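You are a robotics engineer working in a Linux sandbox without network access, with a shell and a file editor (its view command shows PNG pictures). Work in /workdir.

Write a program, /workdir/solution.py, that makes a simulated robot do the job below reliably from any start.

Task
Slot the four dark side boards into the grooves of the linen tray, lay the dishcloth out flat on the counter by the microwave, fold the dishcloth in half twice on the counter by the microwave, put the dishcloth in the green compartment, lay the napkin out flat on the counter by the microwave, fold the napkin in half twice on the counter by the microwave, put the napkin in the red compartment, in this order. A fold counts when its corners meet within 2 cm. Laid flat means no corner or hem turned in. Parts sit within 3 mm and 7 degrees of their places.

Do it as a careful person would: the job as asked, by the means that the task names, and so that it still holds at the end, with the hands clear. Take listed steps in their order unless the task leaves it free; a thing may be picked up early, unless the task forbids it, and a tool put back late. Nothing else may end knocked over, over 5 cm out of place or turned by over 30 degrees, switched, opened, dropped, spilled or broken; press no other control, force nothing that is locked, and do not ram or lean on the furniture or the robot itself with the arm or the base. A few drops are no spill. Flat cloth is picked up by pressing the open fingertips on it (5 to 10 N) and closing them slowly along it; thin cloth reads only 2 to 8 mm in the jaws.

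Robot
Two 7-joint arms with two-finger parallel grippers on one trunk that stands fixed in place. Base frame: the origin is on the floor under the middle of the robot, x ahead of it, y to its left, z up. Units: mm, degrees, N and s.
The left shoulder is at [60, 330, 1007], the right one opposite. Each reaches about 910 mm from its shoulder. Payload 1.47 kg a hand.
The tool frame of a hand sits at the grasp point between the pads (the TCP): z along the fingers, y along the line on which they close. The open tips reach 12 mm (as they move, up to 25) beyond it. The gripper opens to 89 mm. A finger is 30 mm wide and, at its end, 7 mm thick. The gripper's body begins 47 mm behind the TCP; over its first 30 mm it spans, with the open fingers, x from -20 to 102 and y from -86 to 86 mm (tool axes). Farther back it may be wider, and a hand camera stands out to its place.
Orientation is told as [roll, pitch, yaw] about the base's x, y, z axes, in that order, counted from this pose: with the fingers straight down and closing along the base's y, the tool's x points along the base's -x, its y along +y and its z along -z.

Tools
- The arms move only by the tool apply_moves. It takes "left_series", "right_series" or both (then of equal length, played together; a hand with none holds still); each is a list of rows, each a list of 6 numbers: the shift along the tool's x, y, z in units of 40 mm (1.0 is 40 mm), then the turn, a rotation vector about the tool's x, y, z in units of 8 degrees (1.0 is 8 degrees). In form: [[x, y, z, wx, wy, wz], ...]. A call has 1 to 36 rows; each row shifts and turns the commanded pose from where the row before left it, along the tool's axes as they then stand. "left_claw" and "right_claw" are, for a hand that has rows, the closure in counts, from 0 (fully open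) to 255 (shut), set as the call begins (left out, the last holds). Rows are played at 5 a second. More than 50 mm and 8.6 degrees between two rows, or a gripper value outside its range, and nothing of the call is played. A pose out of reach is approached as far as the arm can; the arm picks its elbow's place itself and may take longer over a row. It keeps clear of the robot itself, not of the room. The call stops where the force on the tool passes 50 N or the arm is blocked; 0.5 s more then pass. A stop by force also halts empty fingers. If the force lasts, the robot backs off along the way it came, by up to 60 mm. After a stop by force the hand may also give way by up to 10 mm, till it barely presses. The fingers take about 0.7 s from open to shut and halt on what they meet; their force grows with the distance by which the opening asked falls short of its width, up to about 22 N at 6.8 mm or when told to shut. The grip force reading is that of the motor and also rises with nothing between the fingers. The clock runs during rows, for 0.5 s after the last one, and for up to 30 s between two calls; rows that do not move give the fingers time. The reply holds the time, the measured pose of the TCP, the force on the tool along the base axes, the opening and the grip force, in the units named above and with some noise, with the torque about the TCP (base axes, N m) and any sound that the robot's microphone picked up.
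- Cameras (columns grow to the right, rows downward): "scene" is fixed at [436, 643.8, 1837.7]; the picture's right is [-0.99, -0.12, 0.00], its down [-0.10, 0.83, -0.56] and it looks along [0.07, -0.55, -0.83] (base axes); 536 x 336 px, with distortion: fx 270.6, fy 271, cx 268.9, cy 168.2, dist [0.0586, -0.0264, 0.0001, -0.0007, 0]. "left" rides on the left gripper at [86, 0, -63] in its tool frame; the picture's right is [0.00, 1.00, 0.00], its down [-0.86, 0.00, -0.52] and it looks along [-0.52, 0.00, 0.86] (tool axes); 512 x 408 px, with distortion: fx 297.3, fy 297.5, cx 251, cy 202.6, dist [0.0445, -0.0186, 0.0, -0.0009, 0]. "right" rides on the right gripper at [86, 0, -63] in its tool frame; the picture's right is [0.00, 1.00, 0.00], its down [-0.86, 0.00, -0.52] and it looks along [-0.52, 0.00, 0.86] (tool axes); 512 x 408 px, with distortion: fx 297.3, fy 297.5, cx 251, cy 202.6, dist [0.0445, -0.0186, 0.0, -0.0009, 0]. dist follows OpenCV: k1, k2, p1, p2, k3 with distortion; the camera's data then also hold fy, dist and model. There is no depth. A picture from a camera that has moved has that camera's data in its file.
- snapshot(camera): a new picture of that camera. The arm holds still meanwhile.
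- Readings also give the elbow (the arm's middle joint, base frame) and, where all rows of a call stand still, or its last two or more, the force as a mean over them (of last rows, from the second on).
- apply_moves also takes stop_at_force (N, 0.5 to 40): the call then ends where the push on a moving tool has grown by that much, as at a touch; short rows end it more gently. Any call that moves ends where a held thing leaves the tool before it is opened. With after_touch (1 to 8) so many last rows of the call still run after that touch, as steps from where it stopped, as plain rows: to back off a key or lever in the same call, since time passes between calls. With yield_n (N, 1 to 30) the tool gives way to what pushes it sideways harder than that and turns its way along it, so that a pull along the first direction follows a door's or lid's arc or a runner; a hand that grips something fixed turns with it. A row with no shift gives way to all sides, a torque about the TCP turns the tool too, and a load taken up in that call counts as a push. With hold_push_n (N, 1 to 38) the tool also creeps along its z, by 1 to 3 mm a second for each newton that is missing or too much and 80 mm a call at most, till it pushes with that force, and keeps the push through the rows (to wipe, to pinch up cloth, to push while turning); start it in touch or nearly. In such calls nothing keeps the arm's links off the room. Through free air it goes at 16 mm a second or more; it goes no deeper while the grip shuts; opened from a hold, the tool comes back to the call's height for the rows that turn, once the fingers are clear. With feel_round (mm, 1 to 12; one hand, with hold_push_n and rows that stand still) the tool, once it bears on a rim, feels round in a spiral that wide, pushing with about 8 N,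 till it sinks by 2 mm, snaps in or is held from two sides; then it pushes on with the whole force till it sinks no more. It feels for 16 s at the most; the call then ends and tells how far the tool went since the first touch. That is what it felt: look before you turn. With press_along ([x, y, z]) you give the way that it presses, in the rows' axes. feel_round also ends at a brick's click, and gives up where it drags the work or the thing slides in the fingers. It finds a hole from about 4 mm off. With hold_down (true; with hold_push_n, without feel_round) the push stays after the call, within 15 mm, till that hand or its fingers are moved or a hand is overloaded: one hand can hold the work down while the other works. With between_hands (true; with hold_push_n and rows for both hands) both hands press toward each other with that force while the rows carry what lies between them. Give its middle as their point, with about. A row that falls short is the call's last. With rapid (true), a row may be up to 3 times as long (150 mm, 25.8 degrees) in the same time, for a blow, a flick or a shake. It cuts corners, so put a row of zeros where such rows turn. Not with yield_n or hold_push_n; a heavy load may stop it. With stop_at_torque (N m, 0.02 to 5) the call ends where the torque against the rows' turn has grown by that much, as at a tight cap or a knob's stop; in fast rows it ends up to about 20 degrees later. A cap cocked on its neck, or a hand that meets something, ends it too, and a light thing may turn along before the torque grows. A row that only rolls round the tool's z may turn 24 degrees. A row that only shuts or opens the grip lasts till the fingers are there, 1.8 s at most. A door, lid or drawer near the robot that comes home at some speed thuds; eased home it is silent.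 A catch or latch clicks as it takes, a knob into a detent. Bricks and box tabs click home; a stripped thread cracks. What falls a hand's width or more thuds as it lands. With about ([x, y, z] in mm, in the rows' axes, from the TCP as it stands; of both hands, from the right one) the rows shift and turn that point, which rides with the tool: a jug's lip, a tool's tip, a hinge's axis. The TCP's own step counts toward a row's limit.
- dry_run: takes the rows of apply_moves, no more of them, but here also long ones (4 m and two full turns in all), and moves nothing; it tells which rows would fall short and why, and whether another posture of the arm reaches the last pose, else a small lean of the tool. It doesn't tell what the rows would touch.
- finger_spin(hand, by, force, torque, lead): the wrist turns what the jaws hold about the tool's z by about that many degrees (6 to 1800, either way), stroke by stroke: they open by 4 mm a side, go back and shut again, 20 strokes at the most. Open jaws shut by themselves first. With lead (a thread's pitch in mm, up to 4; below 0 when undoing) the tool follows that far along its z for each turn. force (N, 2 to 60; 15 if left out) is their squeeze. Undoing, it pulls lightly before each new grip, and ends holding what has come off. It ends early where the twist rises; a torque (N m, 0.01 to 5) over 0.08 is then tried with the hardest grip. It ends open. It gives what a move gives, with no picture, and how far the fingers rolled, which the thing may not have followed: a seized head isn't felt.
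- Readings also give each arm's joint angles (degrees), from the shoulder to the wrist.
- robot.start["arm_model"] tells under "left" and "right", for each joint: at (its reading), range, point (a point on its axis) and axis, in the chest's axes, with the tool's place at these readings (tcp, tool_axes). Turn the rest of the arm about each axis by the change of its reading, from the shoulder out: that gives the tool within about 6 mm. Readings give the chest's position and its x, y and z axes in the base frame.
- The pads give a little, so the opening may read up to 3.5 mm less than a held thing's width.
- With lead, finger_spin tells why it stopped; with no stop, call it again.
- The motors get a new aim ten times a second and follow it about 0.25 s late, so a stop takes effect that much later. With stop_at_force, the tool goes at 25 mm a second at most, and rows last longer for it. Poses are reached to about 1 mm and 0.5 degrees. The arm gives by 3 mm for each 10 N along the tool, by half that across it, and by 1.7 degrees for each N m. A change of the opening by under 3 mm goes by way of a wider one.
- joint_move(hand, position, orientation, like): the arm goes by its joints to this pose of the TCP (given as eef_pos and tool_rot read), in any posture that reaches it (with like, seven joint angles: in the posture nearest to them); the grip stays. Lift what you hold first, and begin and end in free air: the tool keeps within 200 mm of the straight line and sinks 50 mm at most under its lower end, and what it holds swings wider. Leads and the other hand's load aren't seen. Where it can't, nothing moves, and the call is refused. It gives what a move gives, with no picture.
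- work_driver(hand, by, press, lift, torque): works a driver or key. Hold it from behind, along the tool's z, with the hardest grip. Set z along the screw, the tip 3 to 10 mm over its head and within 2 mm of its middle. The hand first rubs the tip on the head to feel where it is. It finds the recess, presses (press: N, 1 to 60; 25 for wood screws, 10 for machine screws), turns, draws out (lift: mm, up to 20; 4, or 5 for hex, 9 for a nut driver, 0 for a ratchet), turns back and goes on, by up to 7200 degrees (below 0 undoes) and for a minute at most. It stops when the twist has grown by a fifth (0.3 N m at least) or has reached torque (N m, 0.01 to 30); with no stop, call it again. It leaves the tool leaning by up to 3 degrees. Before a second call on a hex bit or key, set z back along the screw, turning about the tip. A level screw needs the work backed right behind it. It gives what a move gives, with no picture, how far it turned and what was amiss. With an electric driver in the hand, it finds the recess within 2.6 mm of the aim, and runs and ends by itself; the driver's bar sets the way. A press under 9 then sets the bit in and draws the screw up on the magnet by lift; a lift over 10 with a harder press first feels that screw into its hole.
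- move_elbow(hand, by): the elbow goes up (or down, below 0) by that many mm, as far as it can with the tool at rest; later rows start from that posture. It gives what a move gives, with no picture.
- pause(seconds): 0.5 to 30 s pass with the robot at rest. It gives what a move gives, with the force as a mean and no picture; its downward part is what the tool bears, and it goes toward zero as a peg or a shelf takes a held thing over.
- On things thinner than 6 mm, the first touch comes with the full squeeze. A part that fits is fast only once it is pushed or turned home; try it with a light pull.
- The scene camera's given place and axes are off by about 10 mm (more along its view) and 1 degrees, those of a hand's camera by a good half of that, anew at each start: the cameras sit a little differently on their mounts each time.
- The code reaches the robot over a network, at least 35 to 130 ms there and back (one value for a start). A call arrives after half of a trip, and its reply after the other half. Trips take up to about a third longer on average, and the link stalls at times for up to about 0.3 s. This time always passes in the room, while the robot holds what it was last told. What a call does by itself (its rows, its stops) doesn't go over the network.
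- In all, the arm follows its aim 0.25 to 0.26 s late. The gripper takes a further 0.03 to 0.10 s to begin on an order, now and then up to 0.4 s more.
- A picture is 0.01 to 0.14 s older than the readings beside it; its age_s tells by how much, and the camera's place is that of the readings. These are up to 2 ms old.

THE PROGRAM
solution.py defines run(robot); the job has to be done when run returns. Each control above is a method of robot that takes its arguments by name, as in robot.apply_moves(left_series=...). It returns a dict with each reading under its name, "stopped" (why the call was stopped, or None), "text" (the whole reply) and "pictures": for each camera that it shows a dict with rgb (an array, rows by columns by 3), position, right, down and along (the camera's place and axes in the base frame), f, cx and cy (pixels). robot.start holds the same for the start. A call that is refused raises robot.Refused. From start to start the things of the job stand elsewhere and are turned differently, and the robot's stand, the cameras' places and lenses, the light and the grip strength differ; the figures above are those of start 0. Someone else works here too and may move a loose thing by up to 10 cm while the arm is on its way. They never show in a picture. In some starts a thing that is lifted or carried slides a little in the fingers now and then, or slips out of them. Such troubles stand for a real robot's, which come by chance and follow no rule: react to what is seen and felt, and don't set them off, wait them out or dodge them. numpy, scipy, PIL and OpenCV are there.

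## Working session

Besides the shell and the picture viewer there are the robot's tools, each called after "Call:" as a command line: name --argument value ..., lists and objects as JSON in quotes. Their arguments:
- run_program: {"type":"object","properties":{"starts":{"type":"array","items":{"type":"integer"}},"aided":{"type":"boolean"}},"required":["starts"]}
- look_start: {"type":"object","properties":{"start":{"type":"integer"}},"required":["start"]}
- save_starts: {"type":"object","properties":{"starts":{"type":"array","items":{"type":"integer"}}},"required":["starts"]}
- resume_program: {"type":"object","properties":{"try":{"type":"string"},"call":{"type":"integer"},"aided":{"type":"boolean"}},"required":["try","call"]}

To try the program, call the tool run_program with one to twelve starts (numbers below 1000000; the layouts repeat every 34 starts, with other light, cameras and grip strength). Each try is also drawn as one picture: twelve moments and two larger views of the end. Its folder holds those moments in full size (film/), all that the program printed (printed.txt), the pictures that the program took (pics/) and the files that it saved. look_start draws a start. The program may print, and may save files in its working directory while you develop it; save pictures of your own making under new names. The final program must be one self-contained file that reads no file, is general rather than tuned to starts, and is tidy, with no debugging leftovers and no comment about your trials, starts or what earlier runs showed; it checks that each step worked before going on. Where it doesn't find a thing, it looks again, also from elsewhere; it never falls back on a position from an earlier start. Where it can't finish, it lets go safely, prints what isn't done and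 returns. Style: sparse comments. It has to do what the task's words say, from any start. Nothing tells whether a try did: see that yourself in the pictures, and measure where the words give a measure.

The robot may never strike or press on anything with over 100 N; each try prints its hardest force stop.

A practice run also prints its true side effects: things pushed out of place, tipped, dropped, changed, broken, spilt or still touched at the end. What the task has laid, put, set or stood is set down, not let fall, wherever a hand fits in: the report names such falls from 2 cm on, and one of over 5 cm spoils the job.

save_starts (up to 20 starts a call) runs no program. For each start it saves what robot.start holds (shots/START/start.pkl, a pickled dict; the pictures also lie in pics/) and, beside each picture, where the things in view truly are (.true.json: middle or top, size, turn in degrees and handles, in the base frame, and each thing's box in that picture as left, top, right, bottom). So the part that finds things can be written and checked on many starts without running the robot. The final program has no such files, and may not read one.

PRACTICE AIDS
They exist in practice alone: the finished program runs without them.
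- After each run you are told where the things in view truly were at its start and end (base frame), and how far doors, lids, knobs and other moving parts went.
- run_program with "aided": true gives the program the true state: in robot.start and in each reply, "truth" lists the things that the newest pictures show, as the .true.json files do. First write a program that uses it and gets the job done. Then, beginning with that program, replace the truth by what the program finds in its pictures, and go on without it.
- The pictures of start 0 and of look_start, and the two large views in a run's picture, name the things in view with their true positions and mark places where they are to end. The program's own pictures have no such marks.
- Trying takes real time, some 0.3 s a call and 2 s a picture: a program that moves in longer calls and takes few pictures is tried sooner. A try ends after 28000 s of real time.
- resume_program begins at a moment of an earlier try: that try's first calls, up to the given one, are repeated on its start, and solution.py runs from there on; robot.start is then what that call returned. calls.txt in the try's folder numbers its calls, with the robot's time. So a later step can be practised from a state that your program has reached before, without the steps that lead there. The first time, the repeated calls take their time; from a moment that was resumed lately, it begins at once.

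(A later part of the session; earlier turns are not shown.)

```bash
cd /workdir && cat parts/i_linen.py
```

```text
class Linen:
    """Flattens, folds and stows one cloth on the counter to the left of the tray."""

    def __init__(self, place, colour):
        self.place, self.arms, self.colour = place, place.arms, colour
        self.fingers = Fingers(place)
        self.table = place.find_table()
        self.middle = self.table.place(170, 0)
        self.ahead, self.left = heading(self.table.yaw), heading(self.table.yaw + 90)
        self.grid = level_grid(self.table.xy, self.table.yaw, np.arange(-75.0, 545), np.arange(-255.0, 285))
        self.tried, self.laid, self.areas, self.neighbours = [], [], [], []
        self.side = CLOTH_SIDES[colour]
        self.lane = max(self.table.local(self.arms.shoulder["left"][:2])[1] - 35, -35)
        self.folds, self.smoothings, self.misses, self.creased = 0, 0, 0, False
        self.last_side = np.zeros((2, 2)), 1
        self.thickest = 3.6

    def outlines(self, view, colour):
        return cloth_outlines(view, colour, self.grid, self.place.counter + 2)

    def see(self):
        for x, y in ((120, self.lane - 35) if self.folds else (225, 0), (355, 55), (185, -85), (185, 125), (335, -85)):
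            view = self.place.overlook(self.table.place(x, y))
            outline = next(iter(self.outlines(view, self.colour)), None)
            if outline and outline.whole:
                self.neighbours = [patch for other in CLOTH_SIDES.keys() - {self.colour} for patch in self.outlines(view, other)]
                note(self, outline)  #D
                return outline
        raise Failure("it was not found")

    def spot(self, x, y):
        """A corner of the square where the cloth is to lie; x and y are signs."""
        return self.middle + CLOTH_SIDE / 2 * (x * self.ahead + y * self.left)

    def open_out(self, outline):
        """Do the most promising of the moves that the outline allows."""
        self.areas.append(outline.area / CLOTH_SIDE ** 2)
        self.recall(outline)
        options = sorted(self.options(outline), key=lambda option: -option[0])
        self.smoothings = 0
        for worth, action, details in options:
            did(action.__name__, worth, details)  #D
            before = self.tried
            self.tried = before[-4:] + [corner.xy for corner in details if isinstance(corner, Corner)]
            if action(*details):
                return
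            self.tried = before
        raise Failure("it lies out of reach")

    def recall(self, outline):
        """Trust the corners that still lie where a hand laid them, however they look now."""
        laid, self.laid = self.laid, []
        for xy, score in laid:
            corner = min(outline.corners, key=lambda corner: np.linalg.norm(corner.xy - xy))
            if np.linalg.norm(corner.xy - xy) < 40:
                corner.score = max(corner.score, 0.7 * score)
                self.laid.append((corner.xy, 0.7 * score))
        outline.corners.sort(key=lambda corner: -corner.score)

    def options(self, outline):
        """Each possible move, with the odds that it helps."""
        def fresh(corner):
            repeats = sum(np.linalg.norm(corner.xy - xy) < 15 for xy in self.tried)
            crowded = any(patch.depth(corner.xy) > -12 for patch in self.neighbours)
            return 0.3 ** (repeats + 2 * crowded)

        doubled = self.stuck(4) and self.areas[-1] < 0.6 or any(outline.oblong(self.side / 2, self.side / n) for n in (1, 2))
        for corner in outline.corners:
            odds = (corner.score + 0.02) * fresh(corner)
            if self.areas[-1] < 0.33 and not self.laid:
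                odds *= (np.linalg.norm(corner.xy - outline.centre) / 110) ** 2
            out = unit(corner.xy - outline.centre) - 0.7 * corner.inward + (self.middle - outline.centre) / 150
            x, y = np.sign(out @ self.ahead - 0.6), np.sign(out @ self.left)
            gain = (self.spot(x, y) - corner.xy) @ unit(x * self.ahead + y * self.left)
            gain = np.clip((gain * (1.5 - min(*corner.runs, 70) / 70) - 20) / 60, 0, 1)
            yield (0.25 if self.stuck(1) else 0.5) * odds * gain, self.drag, (corner, x, y)
            yield 0.02 * odds, self.drag, (corner, -y, x)
            if doubled:
                yield 3 + fresh(corner) * (2 + corner.inward @ (self.ahead - self.left)), self.shake_out, (corner,)
        for right, left in itertools.permutations(outline.corners[:7], 2):
            chord = left.xy - right.xy
            if not (175 < np.linalg.norm(chord) < self.side + 8 and -15 < bearing(chord) - self.table.yaw < 165):
                continue
            hems = outline.hem(left, right), outline.hem(right, left)
            if (hems[0] - hems[1] if max(hems) > 0.3 else cross(right.inward + left.inward, chord)) < 0:
                odds = (left.score + 0.02) * outline.adjacent(left, right) * (0.7 + 0.5 * max(hems))
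                odds = (right.score + 0.02) * (odds + 0.3 * (1 - left.score) * (self.areas[-1] > 0.38))
                yield odds * fresh(left) * fresh(right) * self.promise(left, right), self.spread, (left, right)

    def promise(self, left, right):
        """What is left to gain if these corners are the ones that the last spread laid."""
        ends, promise = self.last_side
        return promise if np.linalg.norm(ends - [left.xy, right.xy], axis=1).max() < (100 if self.stuck(1) else 45) else 1

    def stuck(self, moves):
        """Whether so many moves have opened the cloth no further."""
        return len(self.areas) > moves and max(self.areas[-moves:]) < max(self.areas[:-moves]) + 0.03

    def drag(self, corner, x, y):
        """Draw one corner low over the counter to its place."""
        out = unit(x * self.ahead + y * self.left)
        twist = np.clip(nearest(bearing(-out) - bearing(corner.inward), 0), -130, 130)
        goal = self.spot(x, y) - 36 * out
        pinch = self.fingers.easiest([Pinch.of_hem("left", corner.xy, *corner.hems(sense)) for sense in (1, -1)], goal, twist)
        if not pinch:
            return False
        self.fingers.pinch([pinch], 9)
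        start, end = pinch.raised(0), pose(goal, 16, pinch.yaw + twist)
        rise = min(55, np.linalg.norm(goal - pinch.xy) / 4)
        self.fingers.carry({"left": [shifted(0.8 * start + 0.2 * end, z=rise), shifted(end, -20 * out, rise / 5), end]}, 30, 14)
        self.fingers.let_go(["left"])
        self.laid.append((self.spot(x, y), corner.score))
        return True

    def shake_out(self, corner):
        pinches = [Pinch("left", corner.xy + 42 * corner.inward, corner.hems(sense)[0], 36) for sense in (1, -1)]
        return self.trail_out(self.fingers.easiest(pinches, self.middle, 0))

    def trail_out(self, pinch):
        """Lift the top layer alone till the rest falls open, and trail it down again."""
        if not pinch:
            return False
        self.fingers.pinch([pinch], 5)
        over, goal = self.table.place(60, -20), self.spot(0.8, -0.5)
        stages = [(pinch.xy, 120 + 12 * pinch.floor), (over, 370), (0.7 * over + 0.3 * goal, 240), (goal, 16)]
        self.fingers.carry({pinch.hand: [pose(xy, rise, pinch.yaw) for xy, rise in stages]}, 30)
        self.fingers.let_go([pinch.hand])
        self.areas = []
        return True

    def spread(self, left, right):
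        """Hold one side taut, and draw the cloth in over the counter's edge."""
        base, way = self.middle, -self.ahead
        corners = dict(zip(HANDS, (left, right)))
        bodies = [corner.hems(-SIDE[hand])[1] for hand, corner in corners.items()]
        for flips in itertools.product((-1, 1), repeat=2):
            pinches = [Pinch.of_hem(hand, corners[hand].xy, *corners[hand].hems(flip * SIDE[hand]))
                       for hand, flip in zip(HANDS, flips)]
            line = Line(pinches, [left.xy, right.xy], bodies)
            if line.sense < 0 and self.fingers.can_lay(line, base, way):
                break
        else:
            return False
        if flips != (-1, -1): log("NOTE flips", *flips)  #D
        self.fingers.pinch(line.pinches, 8)
        aloft = base + 111 * way
        line.length = min(line.length, self.side) - 8
        self.fingers.carry(line.swung(aloft, way, 80, 290), 30, 12)
        self.fingers.tauten(line, aloft, way, (0, 290), self.side + 26)
        self.fingers.carry(line.paths(base, way, [(196, 285), (196, 280), (196, 210), (81, 180), (-69, 95), (-136, 14)]),
                           [25, 2, 20, 25, 25, 20])
        self.fingers.let_go(HANDS, 26)
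        ends = np.array([base - 136 * way + line.length / 2 * SIDE[hand] * line.left(way) for hand in HANDS])
        whole_side = -12 < line.length - self.side < 25
        self.laid = list(zip(ends, (left.score, right.score))) if whole_side else []
        self.last_side = ends, self.promise(left, right) * (0.5 if whole_side else 0.1)
        self.tried = []
        return True

    def smooth(self, outline):
        """Stroke the pinched far corners flat along each of their hems, and any corner that is drawn in."""
        self.smoothings += 1
        done = False
        for corner in outline.full_corners() if self.smoothings < 4 else ():
            x, y = np.sign(self.table.local(corner) - self.table.local(outline.centre))
            ridged = x > 0 and self.smoothings < 3
            if ridged or outline.depth(corner) < -9:
                along, across = np.roll([x * self.ahead, y * self.left], self.smoothings, 0)
                did("iron", outline.depth(corner), [corner, bearing(along)])  #D
                self.fingers.splay(corner - 5 * ridged * across, unit(across + (2.2 if ridged else 1) * along))
                done = True
        return done

    def first_fold(self, outline):
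        """Pinch up the middles of the side hems, let both halves hang, and trail them down together."""
        near, far = outline.end(self.ahead), outline.end(-self.ahead)[::-1]
        ends = [outline.nearest(a + (self.side / 2 - 4) * unit(b - a)) for a, b in zip(near, far)]
        across = unit(ends[0] - ends[1])
        body, way = heading(bearing(across) - 90), -self.left
        line = Line([Pinch(hand, end - 18 * SIDE[hand] * across, body, 40) for hand, end in zip(HANDS, ends)], ends, [body] * 2)
        log("  ends", np.array(ends))  #D
        centre = self.table.place(self.side / 2 + 18, self.lane - 75)
        if body @ self.ahead < 0.9 or not self.fingers.can_lay(line, centre, way):
            return False
        self.fingers.pinch(line.pinches, 8)
        if max(map(self.arms.width, HANDS)) > self.thickest:
            self.thickest += 1
            raise Mishap("a hem is bunched in the fingers")
        self.fingers.carry(line.lifted([(0, 60), (0, 165)]), 25)
        line.length = max(line.length, self.side - 8)
        swing = line.swung(centre - 160 * way, way, 165, 165)
        trail = line.paths(centre, way, [(-160, 157), (-145, 140), (-45, 112), (5, 80), (40, 40), (55, 15)])
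        # The right hand leans, which keeps its wrist from under the left forearm.
        for paths, leans in ((swing, (0, 8, 16, 24, 30)), (trail, (30, 30, 18, 10, 3, 0))):
            paths["right"] = paths["right"] + np.outer(leans, pose((0, 0), 0, 0, self.left))
        self.fingers.carry(swing, 25, 12, rest=1)
        self.arms.sync()
        self.fingers.carry(trail, [2] + [18] * 5)
        self.fingers.let_go(HANDS, 45)
        self.part()
        self.folds, self.creased, self.areas = 1, False, []
        return True

    def press_crease(self, outline):
        """Lay the standing crease over at both ends, which draws the top layer level with the lower one."""
        x, y = self.table.local(outline.points).T
        paths = {}
        for hand, station, lean in (("left", x.max() - 22, 0), ("right", max(x.min(), 0) + 22, 16)):
            crease = y[np.abs(x - station) < 10].min()
            paths[hand] = [pose(self.table.place(station, crease + aside), rise + lean / 16,
                                self.table.yaw + 180 * SIDE[hand], lean * self.left)
                           for aside, rise in ((16, 170), (16, 70), (16, 25), (16, 14), (6, 11), (-2, 6), (-5, -0.5))]
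        self.fingers.move({"left": paths["left"][0]}, grip=0)
        self.fingers.move({hand: path[:3] for hand, path in paths.items()}, step=[90, 50, 25], grip=0, rest=1)
        self.arms.sync()
        self.fingers.move({hand: path[3:] for hand, path in paths.items()}, step=[11, 5, 5, 3], rest=2)
        for hand in HANDS: say(self.arms, hand, "crease")  #D
        self.fingers.move({hand: shifted(path[-1], z=100) for hand, path in paths.items()}, step=35)
        self.part()
        self.creased = True

    def part(self):
        arms = self.arms
        across = unit((arms.aim["left"] - arms.aim["right"])[:2])
        arms.move({hand: shifted(arms.aim[hand], 50 * SIDE[hand] * across, 40) for hand in HANDS})
        arms.move({"right": self.place.rest_pose("right")})

    def take_hem(self, outline):
        """Slide the folded cloth out over the edge, and grip all layers at both ends of its near hem."""
        if self.table.local(outline.points)[:, 0].min() < -5:
            self.fingers.slide(outline.centre, self.table.yaw, outline.centre + 50 * self.ahead)
            outline = self.see()
        left, right = outline.end(self.ahead)
        hem = Frame(*left, self.place.counter, bearing(left - right) - 90)
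        x, y = hem.local(outline.points).T
        insets = {"left": 11, "right": max(np.ptp(y[x < 25]) - 34, 95)}
        side = y[x < 25].max()
        starts = {hand: x[np.abs(side - inset - y) < 15].min() for hand, inset in insets.items()}
        edge = starts["left"] + OVERHANG + (0, 0, 3, -3)[self.misses % 4]
        log("  hem left", self.lane, 11.0, float(edge - starts["left"]), 0.0); log("  hem right", hem.yaw, insets["right"], float(edge - starts["right"]), 0.0)  #D
        self.fingers.slide(hem.place(edge + 8, side - 62), hem.yaw, self.table.place(8, self.lane - 62))
        watch(self.fingers, "slid")  #D
        corner = self.table.place(0, self.lane)
        overhangs = {hand: np.clip(edge - start, 14, 30) for hand, start in starts.items()}
        return self.lift_hem(self.fingers.scoop(corner, self.ahead, overhangs, insets), corner)

    def lift_hem(self, clamp, corner):
        """Raise the held hem and look behind it; if a layer has stayed on the counter, lay it down again."""
        depth = np.mean(list(clamp.depths.values()))
        if all(map(self.fingers.holds, HANDS)):
            self.fingers.move(clamp.paths(corner, self.ahead, [(12 - depth, 50, 22)]), step=15, rest=1)
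            view = self.arms.look("left")
            behind = level_grid(corner, self.table.yaw, np.arange(-30.0, 8), np.arange(-150.0, 5))
            stayed = (view.sample(cloth_dye(view, self.colour), behind, self.place.counter, -1) > 0).sum()
            watch(self.fingers, "lifted"); log("NOTE", stayed)  #D
            if stayed < 450:
                return clamp
            self.fingers.move(clamp.paths(corner, self.ahead, [(-depth, 26, 28), (-2 - depth, 12, 36)]), step=15)
        self.unclamp(self.ahead)
        raise Mishap("a layer was missed")

    def second_fold(self, clamp):
        """Draw the strip's lower half in over the edge, and bring the held end back over it."""
        corner, way = self.table.place(32, self.lane), self.ahead
        stages = [(-110, 120, 15), (-165, 225, 0), (-165, 220, 0), (-125, 135, 0), (-20, 95, -6),
                  (self.side - 100, 110, -6), (75, 75, -4)]
        self.fingers.carry(clamp.paths(corner, way, stages), [25, 25, 2, 20, 20, 20, 18], rest=1)
        self.arms.sync()
        watch(self.fingers, "trailed")  #D
        patches = self.outlines(self.arms.look("left"), self.colour)
        if patches:
            points = np.concatenate([patch.points for patch in patches])
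            left, right = (bounding_corner(points, -way, side * self.left) for side in (1, -1))
            mid(self, "l", left, left - corner); mid(self, "r", right, right - corner); tile(self, patches, [left, right]); keep(self, "mid")  #D
            if np.linalg.norm(left - corner) < 50:
                corner = left
                if abs((left - right) @ way) < 30:
                    way = heading(bearing(left - right) - 90)
        self.fingers.carry(clamp.paths(corner + 2 * self.left, way, [(41, 46, 27), (8, 18, 36)]), 15, rest=1)
        self.unclamp(way)
        self.folds = 2

    def unclamp(self, way, gape=26, sweep=(18, 9)):
        """Open the hands, and let the upper fingers sweep the hem down as they leave."""
        arms = self.arms
        watch(self.fingers, "laid")  #D
        arms.grip(HANDS, gape)
        arms.move({hand: [shifted(arms.aim[hand], -back * way, up) for back, up in (sweep, (sweep[0] + 7, 35), (0, 120))]
                   for hand in HANDS}, step=[8, 12, 40])
        self.part()

    def stow(self, clamp):
        """Carry the folded cloth by all four hems, and trail it down into its compartment."""
        arms, tray = self.arms, self.place.tray
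        way = heading(tray.yaw)
        corner = tray.mark(self.colour) - 66 * way + (self.side / 4 - 2) * heading(tray.yaw + 90)
        self.fingers.carry(clamp.paths(arms.aim["left"][:2] + clamp.insets["left"] * self.left, self.ahead, [(40, 190, 0)]))
        self.fingers.carry(clamp.paths(corner, way, [(40, 231, 0), (115, 176, 0), (115, 168, 0)]), [25, 20, 2])
        arms.sync()
        self.fingers.carry(clamp.paths(corner, way, [(115, 126, 6), (85, 112, 12), (35, 78, 18), (3, 49, 20)]), 15)
        self.unclamp(way, 20, (30, 4))

    def stowed(self):
        """Whether the cloth lies folded within its compartment; if it lies there badly, bring it back to the counter."""
        arms, tray = self.arms, self.place.tray
        mark = tray.mark(self.colour)
        arms.move({"left": arms.viewpoint("left", np.r_[mark, tray.z], 320, 130, (16, -20))}, grip=OPEN, rest=1)
        around = level_grid(mark, tray.yaw, np.arange(-125.0, 125), np.arange(-115.0, 115))
        outline = next(iter(cloth_outlines(arms.look("left"), self.colour, around, tray.z + 6)), None)
        if outline is None or outline.area < 6000:
            return False
        log("NOTE in", float(outline.fullness()), round(np.abs(tray.local(outline.points) - tray.local(mark)).max()))  #D
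        if _S.pop("redo", 0): final(self); outline.area /= 2  #D
        if outline.fullness() > 0.82 and np.abs(tray.local(outline.points) - tray.local(mark)).max() < 100:
            return True
        pinches = [Pinch("left", outline.centre, heading(turn), 36, floor=TRAY_FLOOR) for turn in (40, 90)]
        self.trail_out(self.fingers.easiest(pinches, self.middle, 0))
        return False

    def recover(self):
        """Lay down whatever is still held, and clear the hands."""
        arms = self.arms
        arms.sync()
        holding = [hand for hand in HANDS if self.fingers.holds(hand) and arms.aim[hand][2] > self.place.counter + 75]
        idle = [hand for hand in HANDS if hand not in holding and arms.aim[hand][2] < self.place.counter + 200]
        if idle:
            self.fingers.let_go(idle, 70)
        if len(holding) == 1:
            arms.move({OTHER[holding[0]]: self.place.rest_pose(OTHER[holding[0]])}, step=45)
        if holding:
            shift = self.spot(-0.6, -0.2) - np.mean([arms.aim[hand][:2] for hand in holding], axis=0)
            arms.move({hand: [pose(arms.aim[hand][:2] + shift + along * self.ahead, self.place.counter + rise, arms.aim[hand][3], arms.aim[hand][4:])
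                              for along, rise in ((60, 220), (0, 50))] for hand in holding}, step=25)
            self.fingers.let_go(holding, 70)
        self.part()

    def work(self):
        for _ in range(60):
            outline = self.see()
            if self.folds and not outline.oblong(self.side / 2, self.side / self.folds):
                self.folds = 0
            try:
                if self.folds == 1 and not self.creased:
                    self.press_crease(outline)
                elif self.folds and (self.misses > 4 if self.misses else outline.fullness() < 0.92):
                    log("NOTE untidy", float(outline.fullness()))  #D
                    self.folds = 0
                elif self.folds == 1:
                    self.second_fold(self.take_hem(outline))
                elif self.folds == 2:
                    self.place.relocate_tray("right", 1)
                    self.stow(self.take_hem(outline))
                    if self.stowed():
                        return
                elif not (outline.square(self.side, 26) and self.smooth(outline)
                          or outline.flat(self.side) and self.first_fold(outline)):
                    self.open_out(outline)
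                self.misses = 0
            except Mishap as mishap:
                log("MISHAP", mishap)  #D
                self.misses += 1
                self.recover()
        raise Failure("it could not be laid flat and folded")
```

```bash
cd /workdir && cat parts/z_run.py; cat dev/final.sh dev/mk.sh dev/t_all.py; cat /tmp/h.py
```

```text
def run(robot):
    place = Workplace(robot)
    jobs = [("slot the side boards into the tray", Joiner),
            ("flatten, fold and stow the dishcloth", functools.partial(Linen, colour="green")),
            ("flatten, fold and stow the napkin", functools.partial(Linen, colour="red"))]
    troubles = Failure, Mishap, robot.Refused
    worker = None
    try:
        place.survey()
        while jobs:
            worker = jobs[0][1](place)
            worker.work()
            del jobs[0]
    except troubles as trouble:
        print("Not done (%s): %s." % (trouble, "; ".join(name for name, _ in jobs)))
        if worker:
            with contextlib.suppress(*troubles):
                worker.recover()
    place.arms.move({hand: place.rest_pose(hand) for hand in HANDS}, step=60)
#!/bin/bash
# final.sh : the self-contained program
cd /workdir; cat parts/[a-z]_*.py | grep -v '#D$' > solution.py; python3 -m py_compile solution.py && python3 -m pyflakes solution.py 2>/dev/null; wc -l solution.py
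#!/bin/bash
# mk.sh tailfile
cd /workdir; cat parts/[a-y]_*.py dev/dbg.py > dev/sol.py; cat dev/sol.py "$1" > solution.py; python3 -m py_compile solution.py
def trial(robot):
    w=Workplace(robot); a=w.arms; w.survey()
    _pickle.dump((a.mount,vars(w.tray)),open('cal.pkl','wb')); j=Joiner(w)
    try: j.work()
    except Failure as f: log('FAIL boards',f); j.recover()
    say(a,'right','BOARDS')
    for colour in ('green','red'):
        c=Linen(w,colour); see=c.see
        def see2():
            if a.reading['clock']>900: raise Failure('time')
            return see()
        c.see=see2; c.work(); final(c)
import sys,glob,re,ast,pickle,numpy as np
sys.path.insert(0,'/workdir'); import solution as S
out=[]
for d in sorted(glob.glob('/workdir/runs/0[56][34569]_start*')):
    try: L=open(d+'/log.txt').read().split('\n')
    except: continue
    for a,b in zip(L,L[1:]):
        if a.startswith('shut l') and b.startswith('shut r'):
            p,q=[np.array(ast.literal_eval(re.search(r'\[.*?\]',x).group())[:2]) for x in(a,b)]
            for s,p_,q_ in((1,p,q),(-1,q,p)):
                arm=S.unit(p_-[60,330*s]); g=q_-p_
                if g@arm<0: out.append((round(s*S.cross(g,arm)),s))
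print(sorted(out)[:12])
for d in sorted(glob.glob('/workdir/runs/063_start*')):
    k=pickle.load(open(d+'/k001.pkl','rb')); T=k['tray']; g=S.level_grid(T['xy'],T['yaw'],np.arange(-75.,545),np.arange(-255.,285))
    for col in('green','red'):
        o=S.cloth_outlines(S.View(k['picture'],k['mount']),col,g,T['z']+2)[0]
        if col=='green' or d.endswith('7'): print([((c.xy-T['xy']).astype(int).tolist(),round(float((c.score+.02)*(np.linalg.norm(c.xy-o.centre)/110)**2),2)) for c in o.corners[:4]])
```

```bash
cd /workdir && cat parts/a_core.py parts/d_clothsee.py
```

```text
"""Build the linen tray, then flatten, fold and stow the dishcloth and the napkin."""
import contextlib
import functools
import itertools

import cv2
import numpy as np
from scipy import ndimage
from scipy.optimize import least_squares
from scipy.spatial.transform import Rotation
from scipy.special import expit

HANDS = ("left", "right")
SIDE = {"left": 1, "right": -1}
OTHER = {"left": "right", "right": "left"}
FINGERS_DOWN = np.diag([-1.0, 1.0, -1.0])
OPEN = 88.7
TIP = 24.5
WRIST_BACK, WRIST_ASIDE, ARM_SPAN = 247.0, 76.0, 636.0

DISC_GAP, DISC_RADIUS, TRAY_FLOOR = 194.0, 30.0, 16.0
BOARD_LENGTH, BOARD_THICK, BOARD_HEIGHT, BOARD_TOP = 180.0, 6.0, 54.0, 59.0
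TRAY_HALF = np.array([102.0, 203.0])
CLOTH_SIDES = {"green": 284.0, "red": 296.0}
CLOTH_SIDE, BITE, OVERHANG = 290.0, 33.0, 20.0
GROOVES = [(95, -98, 90), (95, 98, 90), (-2, 194, 0), (-2, -194, 0)]


class Failure(Exception):
    """A step that cannot be completed."""


class Mishap(Exception):
    """A move that went wrong and can be tried again."""


def unit(v):
    return np.asarray(v, float) / max(np.linalg.norm(v), 1e-9)


def heading(degrees):
    return np.array([np.cos(np.radians(degrees)), np.sin(np.radians(degrees))])


def bearing(v):
    return np.degrees(np.arctan2(v[1], v[0]))


def nearest(angle, to, period=360):
    return to + (angle - to + period / 2) % period - period / 2


def pose(xy, z, yaw, lean=(0, 0)):
    """TCP place, unwrapped yaw, and the level direction in which the fingers lean (degrees)."""
    return np.array([xy[0], xy[1], z, yaw, lean[0], lean[1]], float)


def shifted(p, xy=(0, 0), z=0.0):
    return p + pose(xy, z, 0)


def lean_matrix(lean):
    return Rotation.from_rotvec([lean[1], -lean[0], 0], degrees=True).as_matrix()


def axes(p):
    return lean_matrix(p[4:]) @ Rotation.from_euler("z", p[3], degrees=True).as_matrix() @ FINGERS_DOWN


def pose_of(place, frame, near_yaw):
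    z = frame[:, 2]
    lean = np.degrees(np.arctan2(np.hypot(z[0], z[1]), -z[2])) * unit(z[:2])
    spin = lean_matrix(lean).T @ frame @ FINGERS_DOWN
    return pose(place, place[2], nearest(bearing(spin[:, 0]), near_yaw), lean)


def row_between(a, b):
    frame = axes(a)
    turn = Rotation.from_matrix(frame.T @ axes(b)).as_rotvec(degrees=True)
    return np.r_[frame.T @ (b[:3] - a[:3]) / 40, turn / 8].tolist()


class View:
    """A picture with its camera; mount corrects the given place and axes, in the camera's frame."""

    def __init__(self, picture, mount=(0,) * 6):
        self.picture = picture
        self.rgb = picture["rgb"]
        given = Rotation.from_matrix(np.array([picture[k] for k in ("right", "down", "along")]).T)
        self.origin = np.array(picture["position"]) + given.apply(mount[:3])
        self.frame = (given * Rotation.from_rotvec(mount[3:], degrees=True)).as_matrix()
        self.lens = np.array([[picture["f"], 0, picture["cx"]],
                              [0, picture.get("fy", picture["f"]), picture["cy"]], [0, 0, 1]])
        self.dist = np.array(picture.get("dist", np.zeros(5)), float)

    def rays(self, pixels):
        flat = cv2.undistortPoints(np.asarray(pixels, float).reshape(-1, 1, 2), self.lens, self.dist)[:, 0]
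        return np.c_[flat, np.ones(len(flat))] @ self.frame.T

    def on_level(self, pixels, z):
        rays = self.rays(pixels)
        return self.origin[:2] + rays[:, :2] * ((z - self.origin[2]) / np.minimum(rays[:, 2:], -1e-3))

    def project(self, points):
        local = (np.asarray(points, float) - self.origin) @ self.frame
        depth = np.maximum(local[..., 2], 1e-3)
        x, y = local[..., 0] / depth, local[..., 1] / depth
        r = np.minimum(x * x + y * y, 2.0)
        k1, k2, p1, p2, k3 = self.dist
        gain = 1 + r * (k1 + r * (k2 + r * k3))
        x, y = np.clip(x, -3, 3), np.clip(y, -3, 3)
        u = x * gain + 2 * p1 * x * y + p2 * (r + 2 * x * x)
        v = y * gain + 2 * p2 * x * y + p1 * (r + 2 * y * y)
        return np.stack([u, v], -1) * np.diag(self.lens)[:2] + self.lens[:2, 2]

    def sample(self, image, xy, z, outside=0):
        """Values of an image at the level places xy (rows by columns by 2)."""
        pixels = self.project(np.dstack([xy, np.broadcast_to(z, xy.shape[:2])])).astype(np.float32)
        return cv2.remap(image, pixels, None, cv2.INTER_LINEAR, borderValue=outside)

    def tints(self):
        """Log ratios of red and of blue to green."""
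        light = np.log(cv2.GaussianBlur(self.rgb.astype(np.float32), (0, 0), 0.6) + 6)
        return light[..., 0] - light[..., 1], light[..., 2] - light[..., 1]


class Arms:
    """Moves the hands through absolute poses and keeps the latest readings."""

    def __init__(self, robot):
        self.robot = robot
        self.reading = robot.start
        self.mount = {hand: np.zeros(6) for hand in HANDS}
        chest = np.array(robot.start["chest position"])
        self.shoulder = {hand: chest + robot.start["arm_model"][hand]["point"][0] for hand in HANDS}
        self.aim = {hand: self.measured(hand) for hand in HANDS}
        self.opening = {hand: self.width(hand) for hand in HANDS}

    def measured(self, hand):
        place = self.reading[hand + "_eef_pos"]
        turn = Rotation.from_euler("xyz", self.reading[hand + "_tool_rot"], degrees=True)
        wound = SIDE[hand] * (self.reading[hand + "_joint angles"][6] + 180)
        return pose_of(place, turn.as_matrix() @ FINGERS_DOWN, bearing(self.outward(hand, place)) + wound)

    def sync(self, hands=HANDS):
        """Count the next moves from where the hands really are."""
        self.aim.update({hand: self.measured(hand) for hand in hands})

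    def width(self, hand):
        return self.reading[hand + "_grip_width"]

    def force(self, hand):
        return np.array(self.reading[hand + "_force"])

    def span(self, hand, p):
        """Distance from the shoulder to the wrist that the pose needs."""
        z = axes(p)[:, 2]
        arm = p[:3] - WRIST_BACK * z - self.shoulder[hand]
        return np.hypot(arm @ z, np.linalg.norm(arm - (arm @ z) * z) - WRIST_ASIDE)

    def outward(self, hand, xy):
        return unit(xy[:2] - self.shoulder[hand][:2])

    def reaching(self, hand, p, way=None, most=70):
        """The pose with the least added lean that brings it within reach."""
        if self.span(hand, p) <= ARM_SPAN:
            return p
        way = self.outward(hand, p) if way is None else way
        options = [p + pose((0, 0), 0, 0, way * lean) for lean in range(max(0, int(most - np.linalg.norm(p[4:]))) + 1)]
        return min(options, key=lambda q: max(self.span(hand, q), ARM_SPAN))

    def move(self, paths, step=100, turn=22, grip=None, rest=0, **options):
        """Play the hands' waypoints together; returns why it stopped early, or None."""
        paths = {hand: [self.reaching(hand, p) for p in np.atleast_2d(path)] for hand, path in paths.items()}
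        tracks = {hand: [self.aim[hand]] for hand in paths}
        for leg in range(max(map(len, paths.values()))):
            goals = {hand: path[min(leg, len(path) - 1)] for hand, path in paths.items()}
            gaps = np.array([goals[hand] - tracks[hand][-1] for hand in paths])
            shift = np.linalg.norm(gaps[:, :3], axis=1).max() / (step[leg] if np.ndim(step) else step)
            swing = (np.abs(gaps[:, 3]) + np.linalg.norm(gaps[:, 4:], axis=1)).max() / turn
            count = int(np.ceil(max(shift, swing, 0.5)))
            for hand in paths:
                tracks[hand] += list(np.linspace(tracks[hand][-1], goals[hand], count + 1)[1:])
        for hand, track in tracks.items():
            track += [track[-1]] * rest
            if grip is not None:
                self.opening[hand] = grip
                options[hand + "_claw"] = int(np.clip(round(255 * (1 - grip / OPEN)), 0, 255))
        done, rows = 0, len(track) - 1
        while done < rows:
            parts = {hand: [self.aim[hand]] + track[done + 1:done + 37] for hand, track in tracks.items()}
            stopped = self.play(parts, options)
            if not stopped:
                done += 36
            elif "left the tool" in stopped and all(self.opening[hand] for hand in parts):
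                done += max(1, np.argmin(sum(np.linalg.norm(part[1:] - self.aim[hand], axis=1)
                                             for hand, part in parts.items())))
            else:
                return stopped
        return None

    def play(self, tracks, options):
        series = {hand + "_series": [row_between(a, b) for a, b in zip(track, track[1:])]
                  for hand, track in tracks.items()}
        rows = np.concatenate(list(series.values()))
        if np.linalg.norm(rows[:, :3], axis=1).max() > 1.24 or np.linalg.norm(rows[:, 3:], axis=1).max() > 1.06:
            series["rapid"] = True
        try:
            self.reading = self.robot.apply_moves(**series, **options)
        except self.robot.Refused as refusal:
            log("STOP", refusal)  #D
            return str(refusal)
        stopped = self.reading["stopped"]
        for hand, track in tracks.items():
            now = self.measured(hand)
            gap = np.linalg.norm(now - track[-1]) - 1.2 * np.linalg.norm(self.force(hand))
            if gap > 12 and not self.reading["stopped"]: say(self, hand, "SHORT %s" % track[-1].round().tolist())  #D
            self.aim[hand] = now if gap > 12 or self.reading["stopped"] else track[-1]
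            if gap > 30 and not stopped:
                stopped = "the %s hand fell short" % hand
        if stopped and "as was asked" not in stopped: log("STOP", self.reading["clock"], stopped)  #D
        return stopped

    def grip(self, hands, opening, rest=0):
        return self.move({hand: self.aim[hand] for hand in hands}, grip=opening, rest=rest)

    def untwist(self, hand):
        """Bring an elbow that has wandered sideways back over the arm."""
        joints = self.reading[hand + "_joint angles"]
        if abs(joints[2]) > 30 or joints[5] < 0:
            with contextlib.suppress(self.robot.Refused):
                self.reading = self.robot.joint_move(
                    hand=hand, position=self.reading[hand + "_eef_pos"], orientation=self.reading[hand + "_tool_rot"],
                    like=[0, 0, 0, 90, 0, 90, joints[6]])
                self.aim[hand] = self.measured(hand)
            say(self, hand, "untwisted %s" % [round(q) for q in joints])  #D

    def settle(self, hand, goal, point, within=0.3):
        """Nudge the hand until a point that rides with it is level with where the goal would put it."""
        local = axes(goal).T @ (point - goal[:3])
        for _ in range(4):
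            now = self.measured(hand)
            gap = (point - now[:3] - axes(now) @ local)[:2]
            if np.linalg.norm(gap) < within:
                break
            self.move({hand: shifted(self.aim[hand], gap)})

    def look(self, camera):
        return dbg_look(self, camera)  #D
        return View(self.robot.snapshot(camera=camera)["pictures"][camera], self.mount[camera])

    def viewpoint(self, hand, target, distance, yaw, lean, right=0.0, down=-0.15):
        """A reachable pose that shows the target above the fingers in the hand's picture."""
        start = View(self.robot.start["pictures"][hand])
        turn = Rotation.from_euler("xyz", self.robot.start[hand + "_tool_rot"], degrees=True)
        tool = turn.as_matrix() @ FINGERS_DOWN
        sight = tool.T @ (start.origin - self.robot.start[hand + "_eef_pos"]
                          + distance * start.frame @ unit([right, down, 1]))
        options = []
        for extra in range(0, 41, 2):
            p = pose((0, 0), 0, yaw, lean + extra * self.outward(hand, target))
            p[:3] = target - axes(p) @ sight
            options.append(p)
        return min(options, key=lambda q: max(self.span(hand, q), ARM_SPAN - 15))


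def disc(radius):
    return cv2.getStructuringElement(cv2.MORPH_ELLIPSE, (2 * radius + 1, 2 * radius + 1))


def cross(a, b):
    return a[..., 0] * b[..., 1] - a[..., 1] * b[..., 0]


def bounding_corner(points, out, aside):
    """Where the outermost hems meet at the corner that lies toward out and aside."""
    near = points[np.linalg.norm(points - points[np.argmax(points @ (out + aside / 2))], axis=1) < 22]
    return (near @ out).max() * out + (near @ aside).max() * aside


class Corner:
    """A point of a cloth's outline, with the hems that leave it and how much it looks like a true corner."""

    def __init__(self, outline, index, whiteness):
        self.index = index
        lines, self.runs = [], []
        for way in (1, -1):
            hem = outline[(index + way * np.arange(5, 400)) % len(outline)]
            middle = hem[:22].mean(0)
            along = np.linalg.svd(hem[:22] - middle)[2][0]
            along *= np.sign(along @ (middle - outline[index]))
            stray = np.abs(cross(along, hem - middle)) - 0.1 * np.arange(len(hem))
            lines.append((middle, along))
            self.runs.append(5 + np.argmax(stray > 1.5))
        (a, self.ahead), (b, self.behind) = lines
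        self.angle = (bearing(self.behind) - bearing(self.ahead)) % 360
        self.inward = heading(bearing(self.ahead) + self.angle / 2)
        slant = cross(self.ahead, self.behind)
        self.xy = a + self.ahead * cross(b - a, self.behind) / slant if slant > 0.5 else outline[index]
        self.score = self.likeness(outline, whiteness(self.xy))

    def likeness(self, outline, whiteness):
        """The odds that it is one of the cloth's own corners: square, sharp, far out, and with little of the stripes."""
        x, y = np.mgrid[-24:51, -24:51]
        local = Frame(*self.xy, 0, bearing(self.inward) - 45).local(outline)
        inside = cv2.fillPoly(np.zeros(x.shape, np.uint8), [np.rint(local + 24).astype(np.int32)], 1)
        misfit = (inside != (np.minimum(x, y) >= 0))[np.hypot(x, y) < 50].mean()
        blunt = min(np.linalg.norm(local, axis=1).min(), 8)
        return expit(2.8 - 0.7 * np.log(misfit + 0.01) - self.angle / 26 - 0.42 * blunt
                     + np.linalg.norm(local.mean(0)) / 68 - 2 * np.sqrt(whiteness))

    def hems(self, sense):
        """The way of its hem that runs counter-clockwise (sense 1) or clockwise, and the way from that hem inward."""
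        along = bearing(self.inward) - sense * np.clip(self.angle / 2, 25, 45)
        return heading(along), heading(along + 90 * sense)


class Outline:
    """A cloth's silhouette on the counter, counter-clockwise in steps of about a millimetre."""

    def __init__(self, points, whole, stripes):
        self.points, self.whole, self.stripes = points, whole, stripes
        self.polygon = points.astype(np.float32)
        moments = cv2.moments(self.polygon)
        self.area = moments["m00"]
        self.centre = np.array([moments["m10"], moments["m01"]]) / self.area
        ahead, behind = np.roll(points, -16, 0) - points, np.roll(points, 16, 0) - points
        angle = (bearing(behind.T) - bearing(ahead.T)) % 360
        tips = np.flatnonzero((angle < 150) & (angle == ndimage.minimum_filter1d(angle, 25, mode="wrap")))
        self.corners = sorted((Corner(points, i, self.whiteness) for i in tips), key=lambda corner: -corner.score)

    def whiteness(self, xy):
        """The stripes' share in a corner at xy, compared with their share in the whole."""
        return (np.linalg.norm(self.stripes - xy, axis=1) < 45).sum() / 1400 / (len(self.stripes) / self.area + 0.01)

    def hem(self, first, second):
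        """How much the outline from one corner to the next looks like one whole side of the cloth."""
        count = (second.index - first.index) % len(self.points)
        steps = np.diff(np.roll(self.points, -first.index, 0)[5:max(count - 5, 40):12], axis=0)
        kink = np.abs(nearest(np.diff(bearing(steps.T)), 0)).max()
        return np.exp(-((count - CLOTH_SIDE + 14) / 30) ** 2 - (kink / 60) ** 4)

    def adjacent(self, first, second):
        """How likely two corners are to share a side: the circle on a diagonal would hold the whole cloth."""
        squares = sum(((self.points - corner.xy) ** 2).sum(1) for corner in (first, second))
        if squares.max() > 2 * CLOTH_SIDE ** 2:
            return 1.0
        spans = [np.linalg.norm(third.xy - corner.xy) for corner in (first, second)
                 for third in self.corners if third.score > 0.3 and third not in (first, second)]
        return np.interp(max(spans) / np.linalg.norm(first.xy - second.xy), (0.9, 1.1), (0.12, 0.8)) if spans else 0.45

    def frame(self):
        """The corners of the smallest rectangle around it, counter-clockwise."""
        box = cv2.boxPoints(cv2.minAreaRect(self.polygon)).astype(float)
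        return box[np.argsort(bearing((box - self.centre).T))]

    def tips(self, body=(1, 0)):
        """The outermost point toward each corner of its frame, beginning with the side opposite body."""
        box = self.frame()
        box = np.roll(box, -np.argmin((box + np.roll(box, -1, 0)) @ body), 0)
        ways = [unit(box[i] - box[i - 1]) + unit(box[i] - box[i - 3]) for i in range(4)]
        return np.array([self.points[np.argmax(self.points @ way)] for way in ways])

    def end(self, body):
        """The left and the right corner of the side opposite body."""
        tips = self.tips(body)
        way = unit(tips[2] + tips[3] - tips[0] - tips[1])
        return [bounding_corner(self.points, -way, heading(bearing(way) + turn)) for turn in (90, -90)]

    def full_corners(self):
        """Where the corners would be if each side ran on as straight as its middle."""
        tips, lines = self.tips(), []
        for a, b in zip(np.roll(tips, 1, 0), tips):
            middle = self.points[np.linalg.norm(self.points - self.nearest((a + b) / 2), axis=1) < 75]
            lines.append((middle.mean(0), np.linalg.svd(middle - middle.mean(0), full_matrices=False)[2][0]))
        return [a + u * cross(b - a, v) / cross(u, v) for (a, u), (b, v) in zip(lines, lines[1:] + lines[:1])]

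    def square(self, side, slack):
        """Whether it is the open cloth, with no corner or hem drawn in by more than slack."""
        tips = self.tips()
        diagonals = np.linalg.norm(tips[:2] - tips[2:], axis=1) / np.sqrt(2)
        if min(np.sqrt(self.area), *diagonals + 8) < side - 8 - slack:
            return False
        dent = max(cv2.pointPolygonTest(tips.astype(np.float32), tuple(point), True) for point in self.points)
        if slack > 20: log("  flat?", round(np.sqrt(self.area)), diagonals.round(), "dent", round(dent), [round(-self.depth(c)) for c in self.full_corners()])  #D
        return dent < 8 + slack and min(map(self.depth, self.full_corners())) > -slack

    def flat(self, side):
        """Whether it is the open cloth, with no side shortened by a pleat."""
        tips = self.tips()
        return self.square(side, 15) and np.linalg.norm(tips - np.roll(tips, 1, 0), axis=1).min() > side - 25

    def fullness(self):
        return self.area / np.prod(cv2.minAreaRect(self.polygon)[1])

    def oblong(self, width, length):
        """Whether it is about that rectangle, of whose length some may hang out of sight."""
        sides = cv2.minAreaRect(self.polygon)[1]
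        if self.fullness() > 0.8: log("  folded?", np.round(sides), self.fullness())  #D
        return self.fullness() > 0.85 and any(abs(a - width) < 25 and -50 < b - length < 25 for a, b in (sides, sides[::-1]))

    def nearest(self, xy):
        return self.points[np.argmin(np.linalg.norm(self.points - xy, axis=1))]

    def depth(self, xy):
        return cv2.pointPolygonTest(self.polygon, (float(xy[0]), float(xy[1])), True)


def cloth_dye(view, colour):
    """Positive where the picture has the cloth's colour."""
    red, blue = view.tints()
    dye = np.minimum(-0.2 - red, -0.08 - blue) if colour == "green" else np.minimum(red - 0.5, blue + 0.25)
    dye[view.rgb.max(2) < 30] = -1
    return dye


def cloth_outlines(view, colour, grid, z):
    """Patches of the cloth's colour with its white stripes filled in, the largest first."""
    dyed = (view.sample(cloth_dye(view, colour), grid, z, -1) > 0).astype(np.uint8)
    mask = cv2.morphologyEx(cv2.morphologyEx(dyed, cv2.MORPH_OPEN, disc(1)), cv2.MORPH_CLOSE, disc(9))
    stripes = grid[cv2.erode(mask, disc(3)) > dyed]
    outlines = []
    for contour in cv2.findContours(mask, cv2.RETR_EXTERNAL, cv2.CHAIN_APPROX_NONE)[0]:
        if cv2.contourArea(contour) < 2000:
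            continue
        points = ndimage.gaussian_filter1d(grid[contour[:, 0, 1], contour[:, 0, 0]], 1, axis=0, mode="wrap")
        if cross(points, np.roll(points, -1, 0)).sum() < 0:
            points = points[::-1]
        walked = np.r_[0, np.cumsum(np.linalg.norm(np.diff(points, axis=0), axis=1))]
        points = np.array([np.interp(np.arange(walked[-1]), walked, axis) for axis in points.T]).T
        pixels = view.project(np.c_[points, np.full(len(points), z)])
        whole = (pixels > 3).all() and (pixels < np.array(view.rgb.shape[1::-1]) - 4).all()
        outlines.append(Outline(points, whole, stripes))
    return sorted(outlines, key=lambda outline: -outline.area)
```

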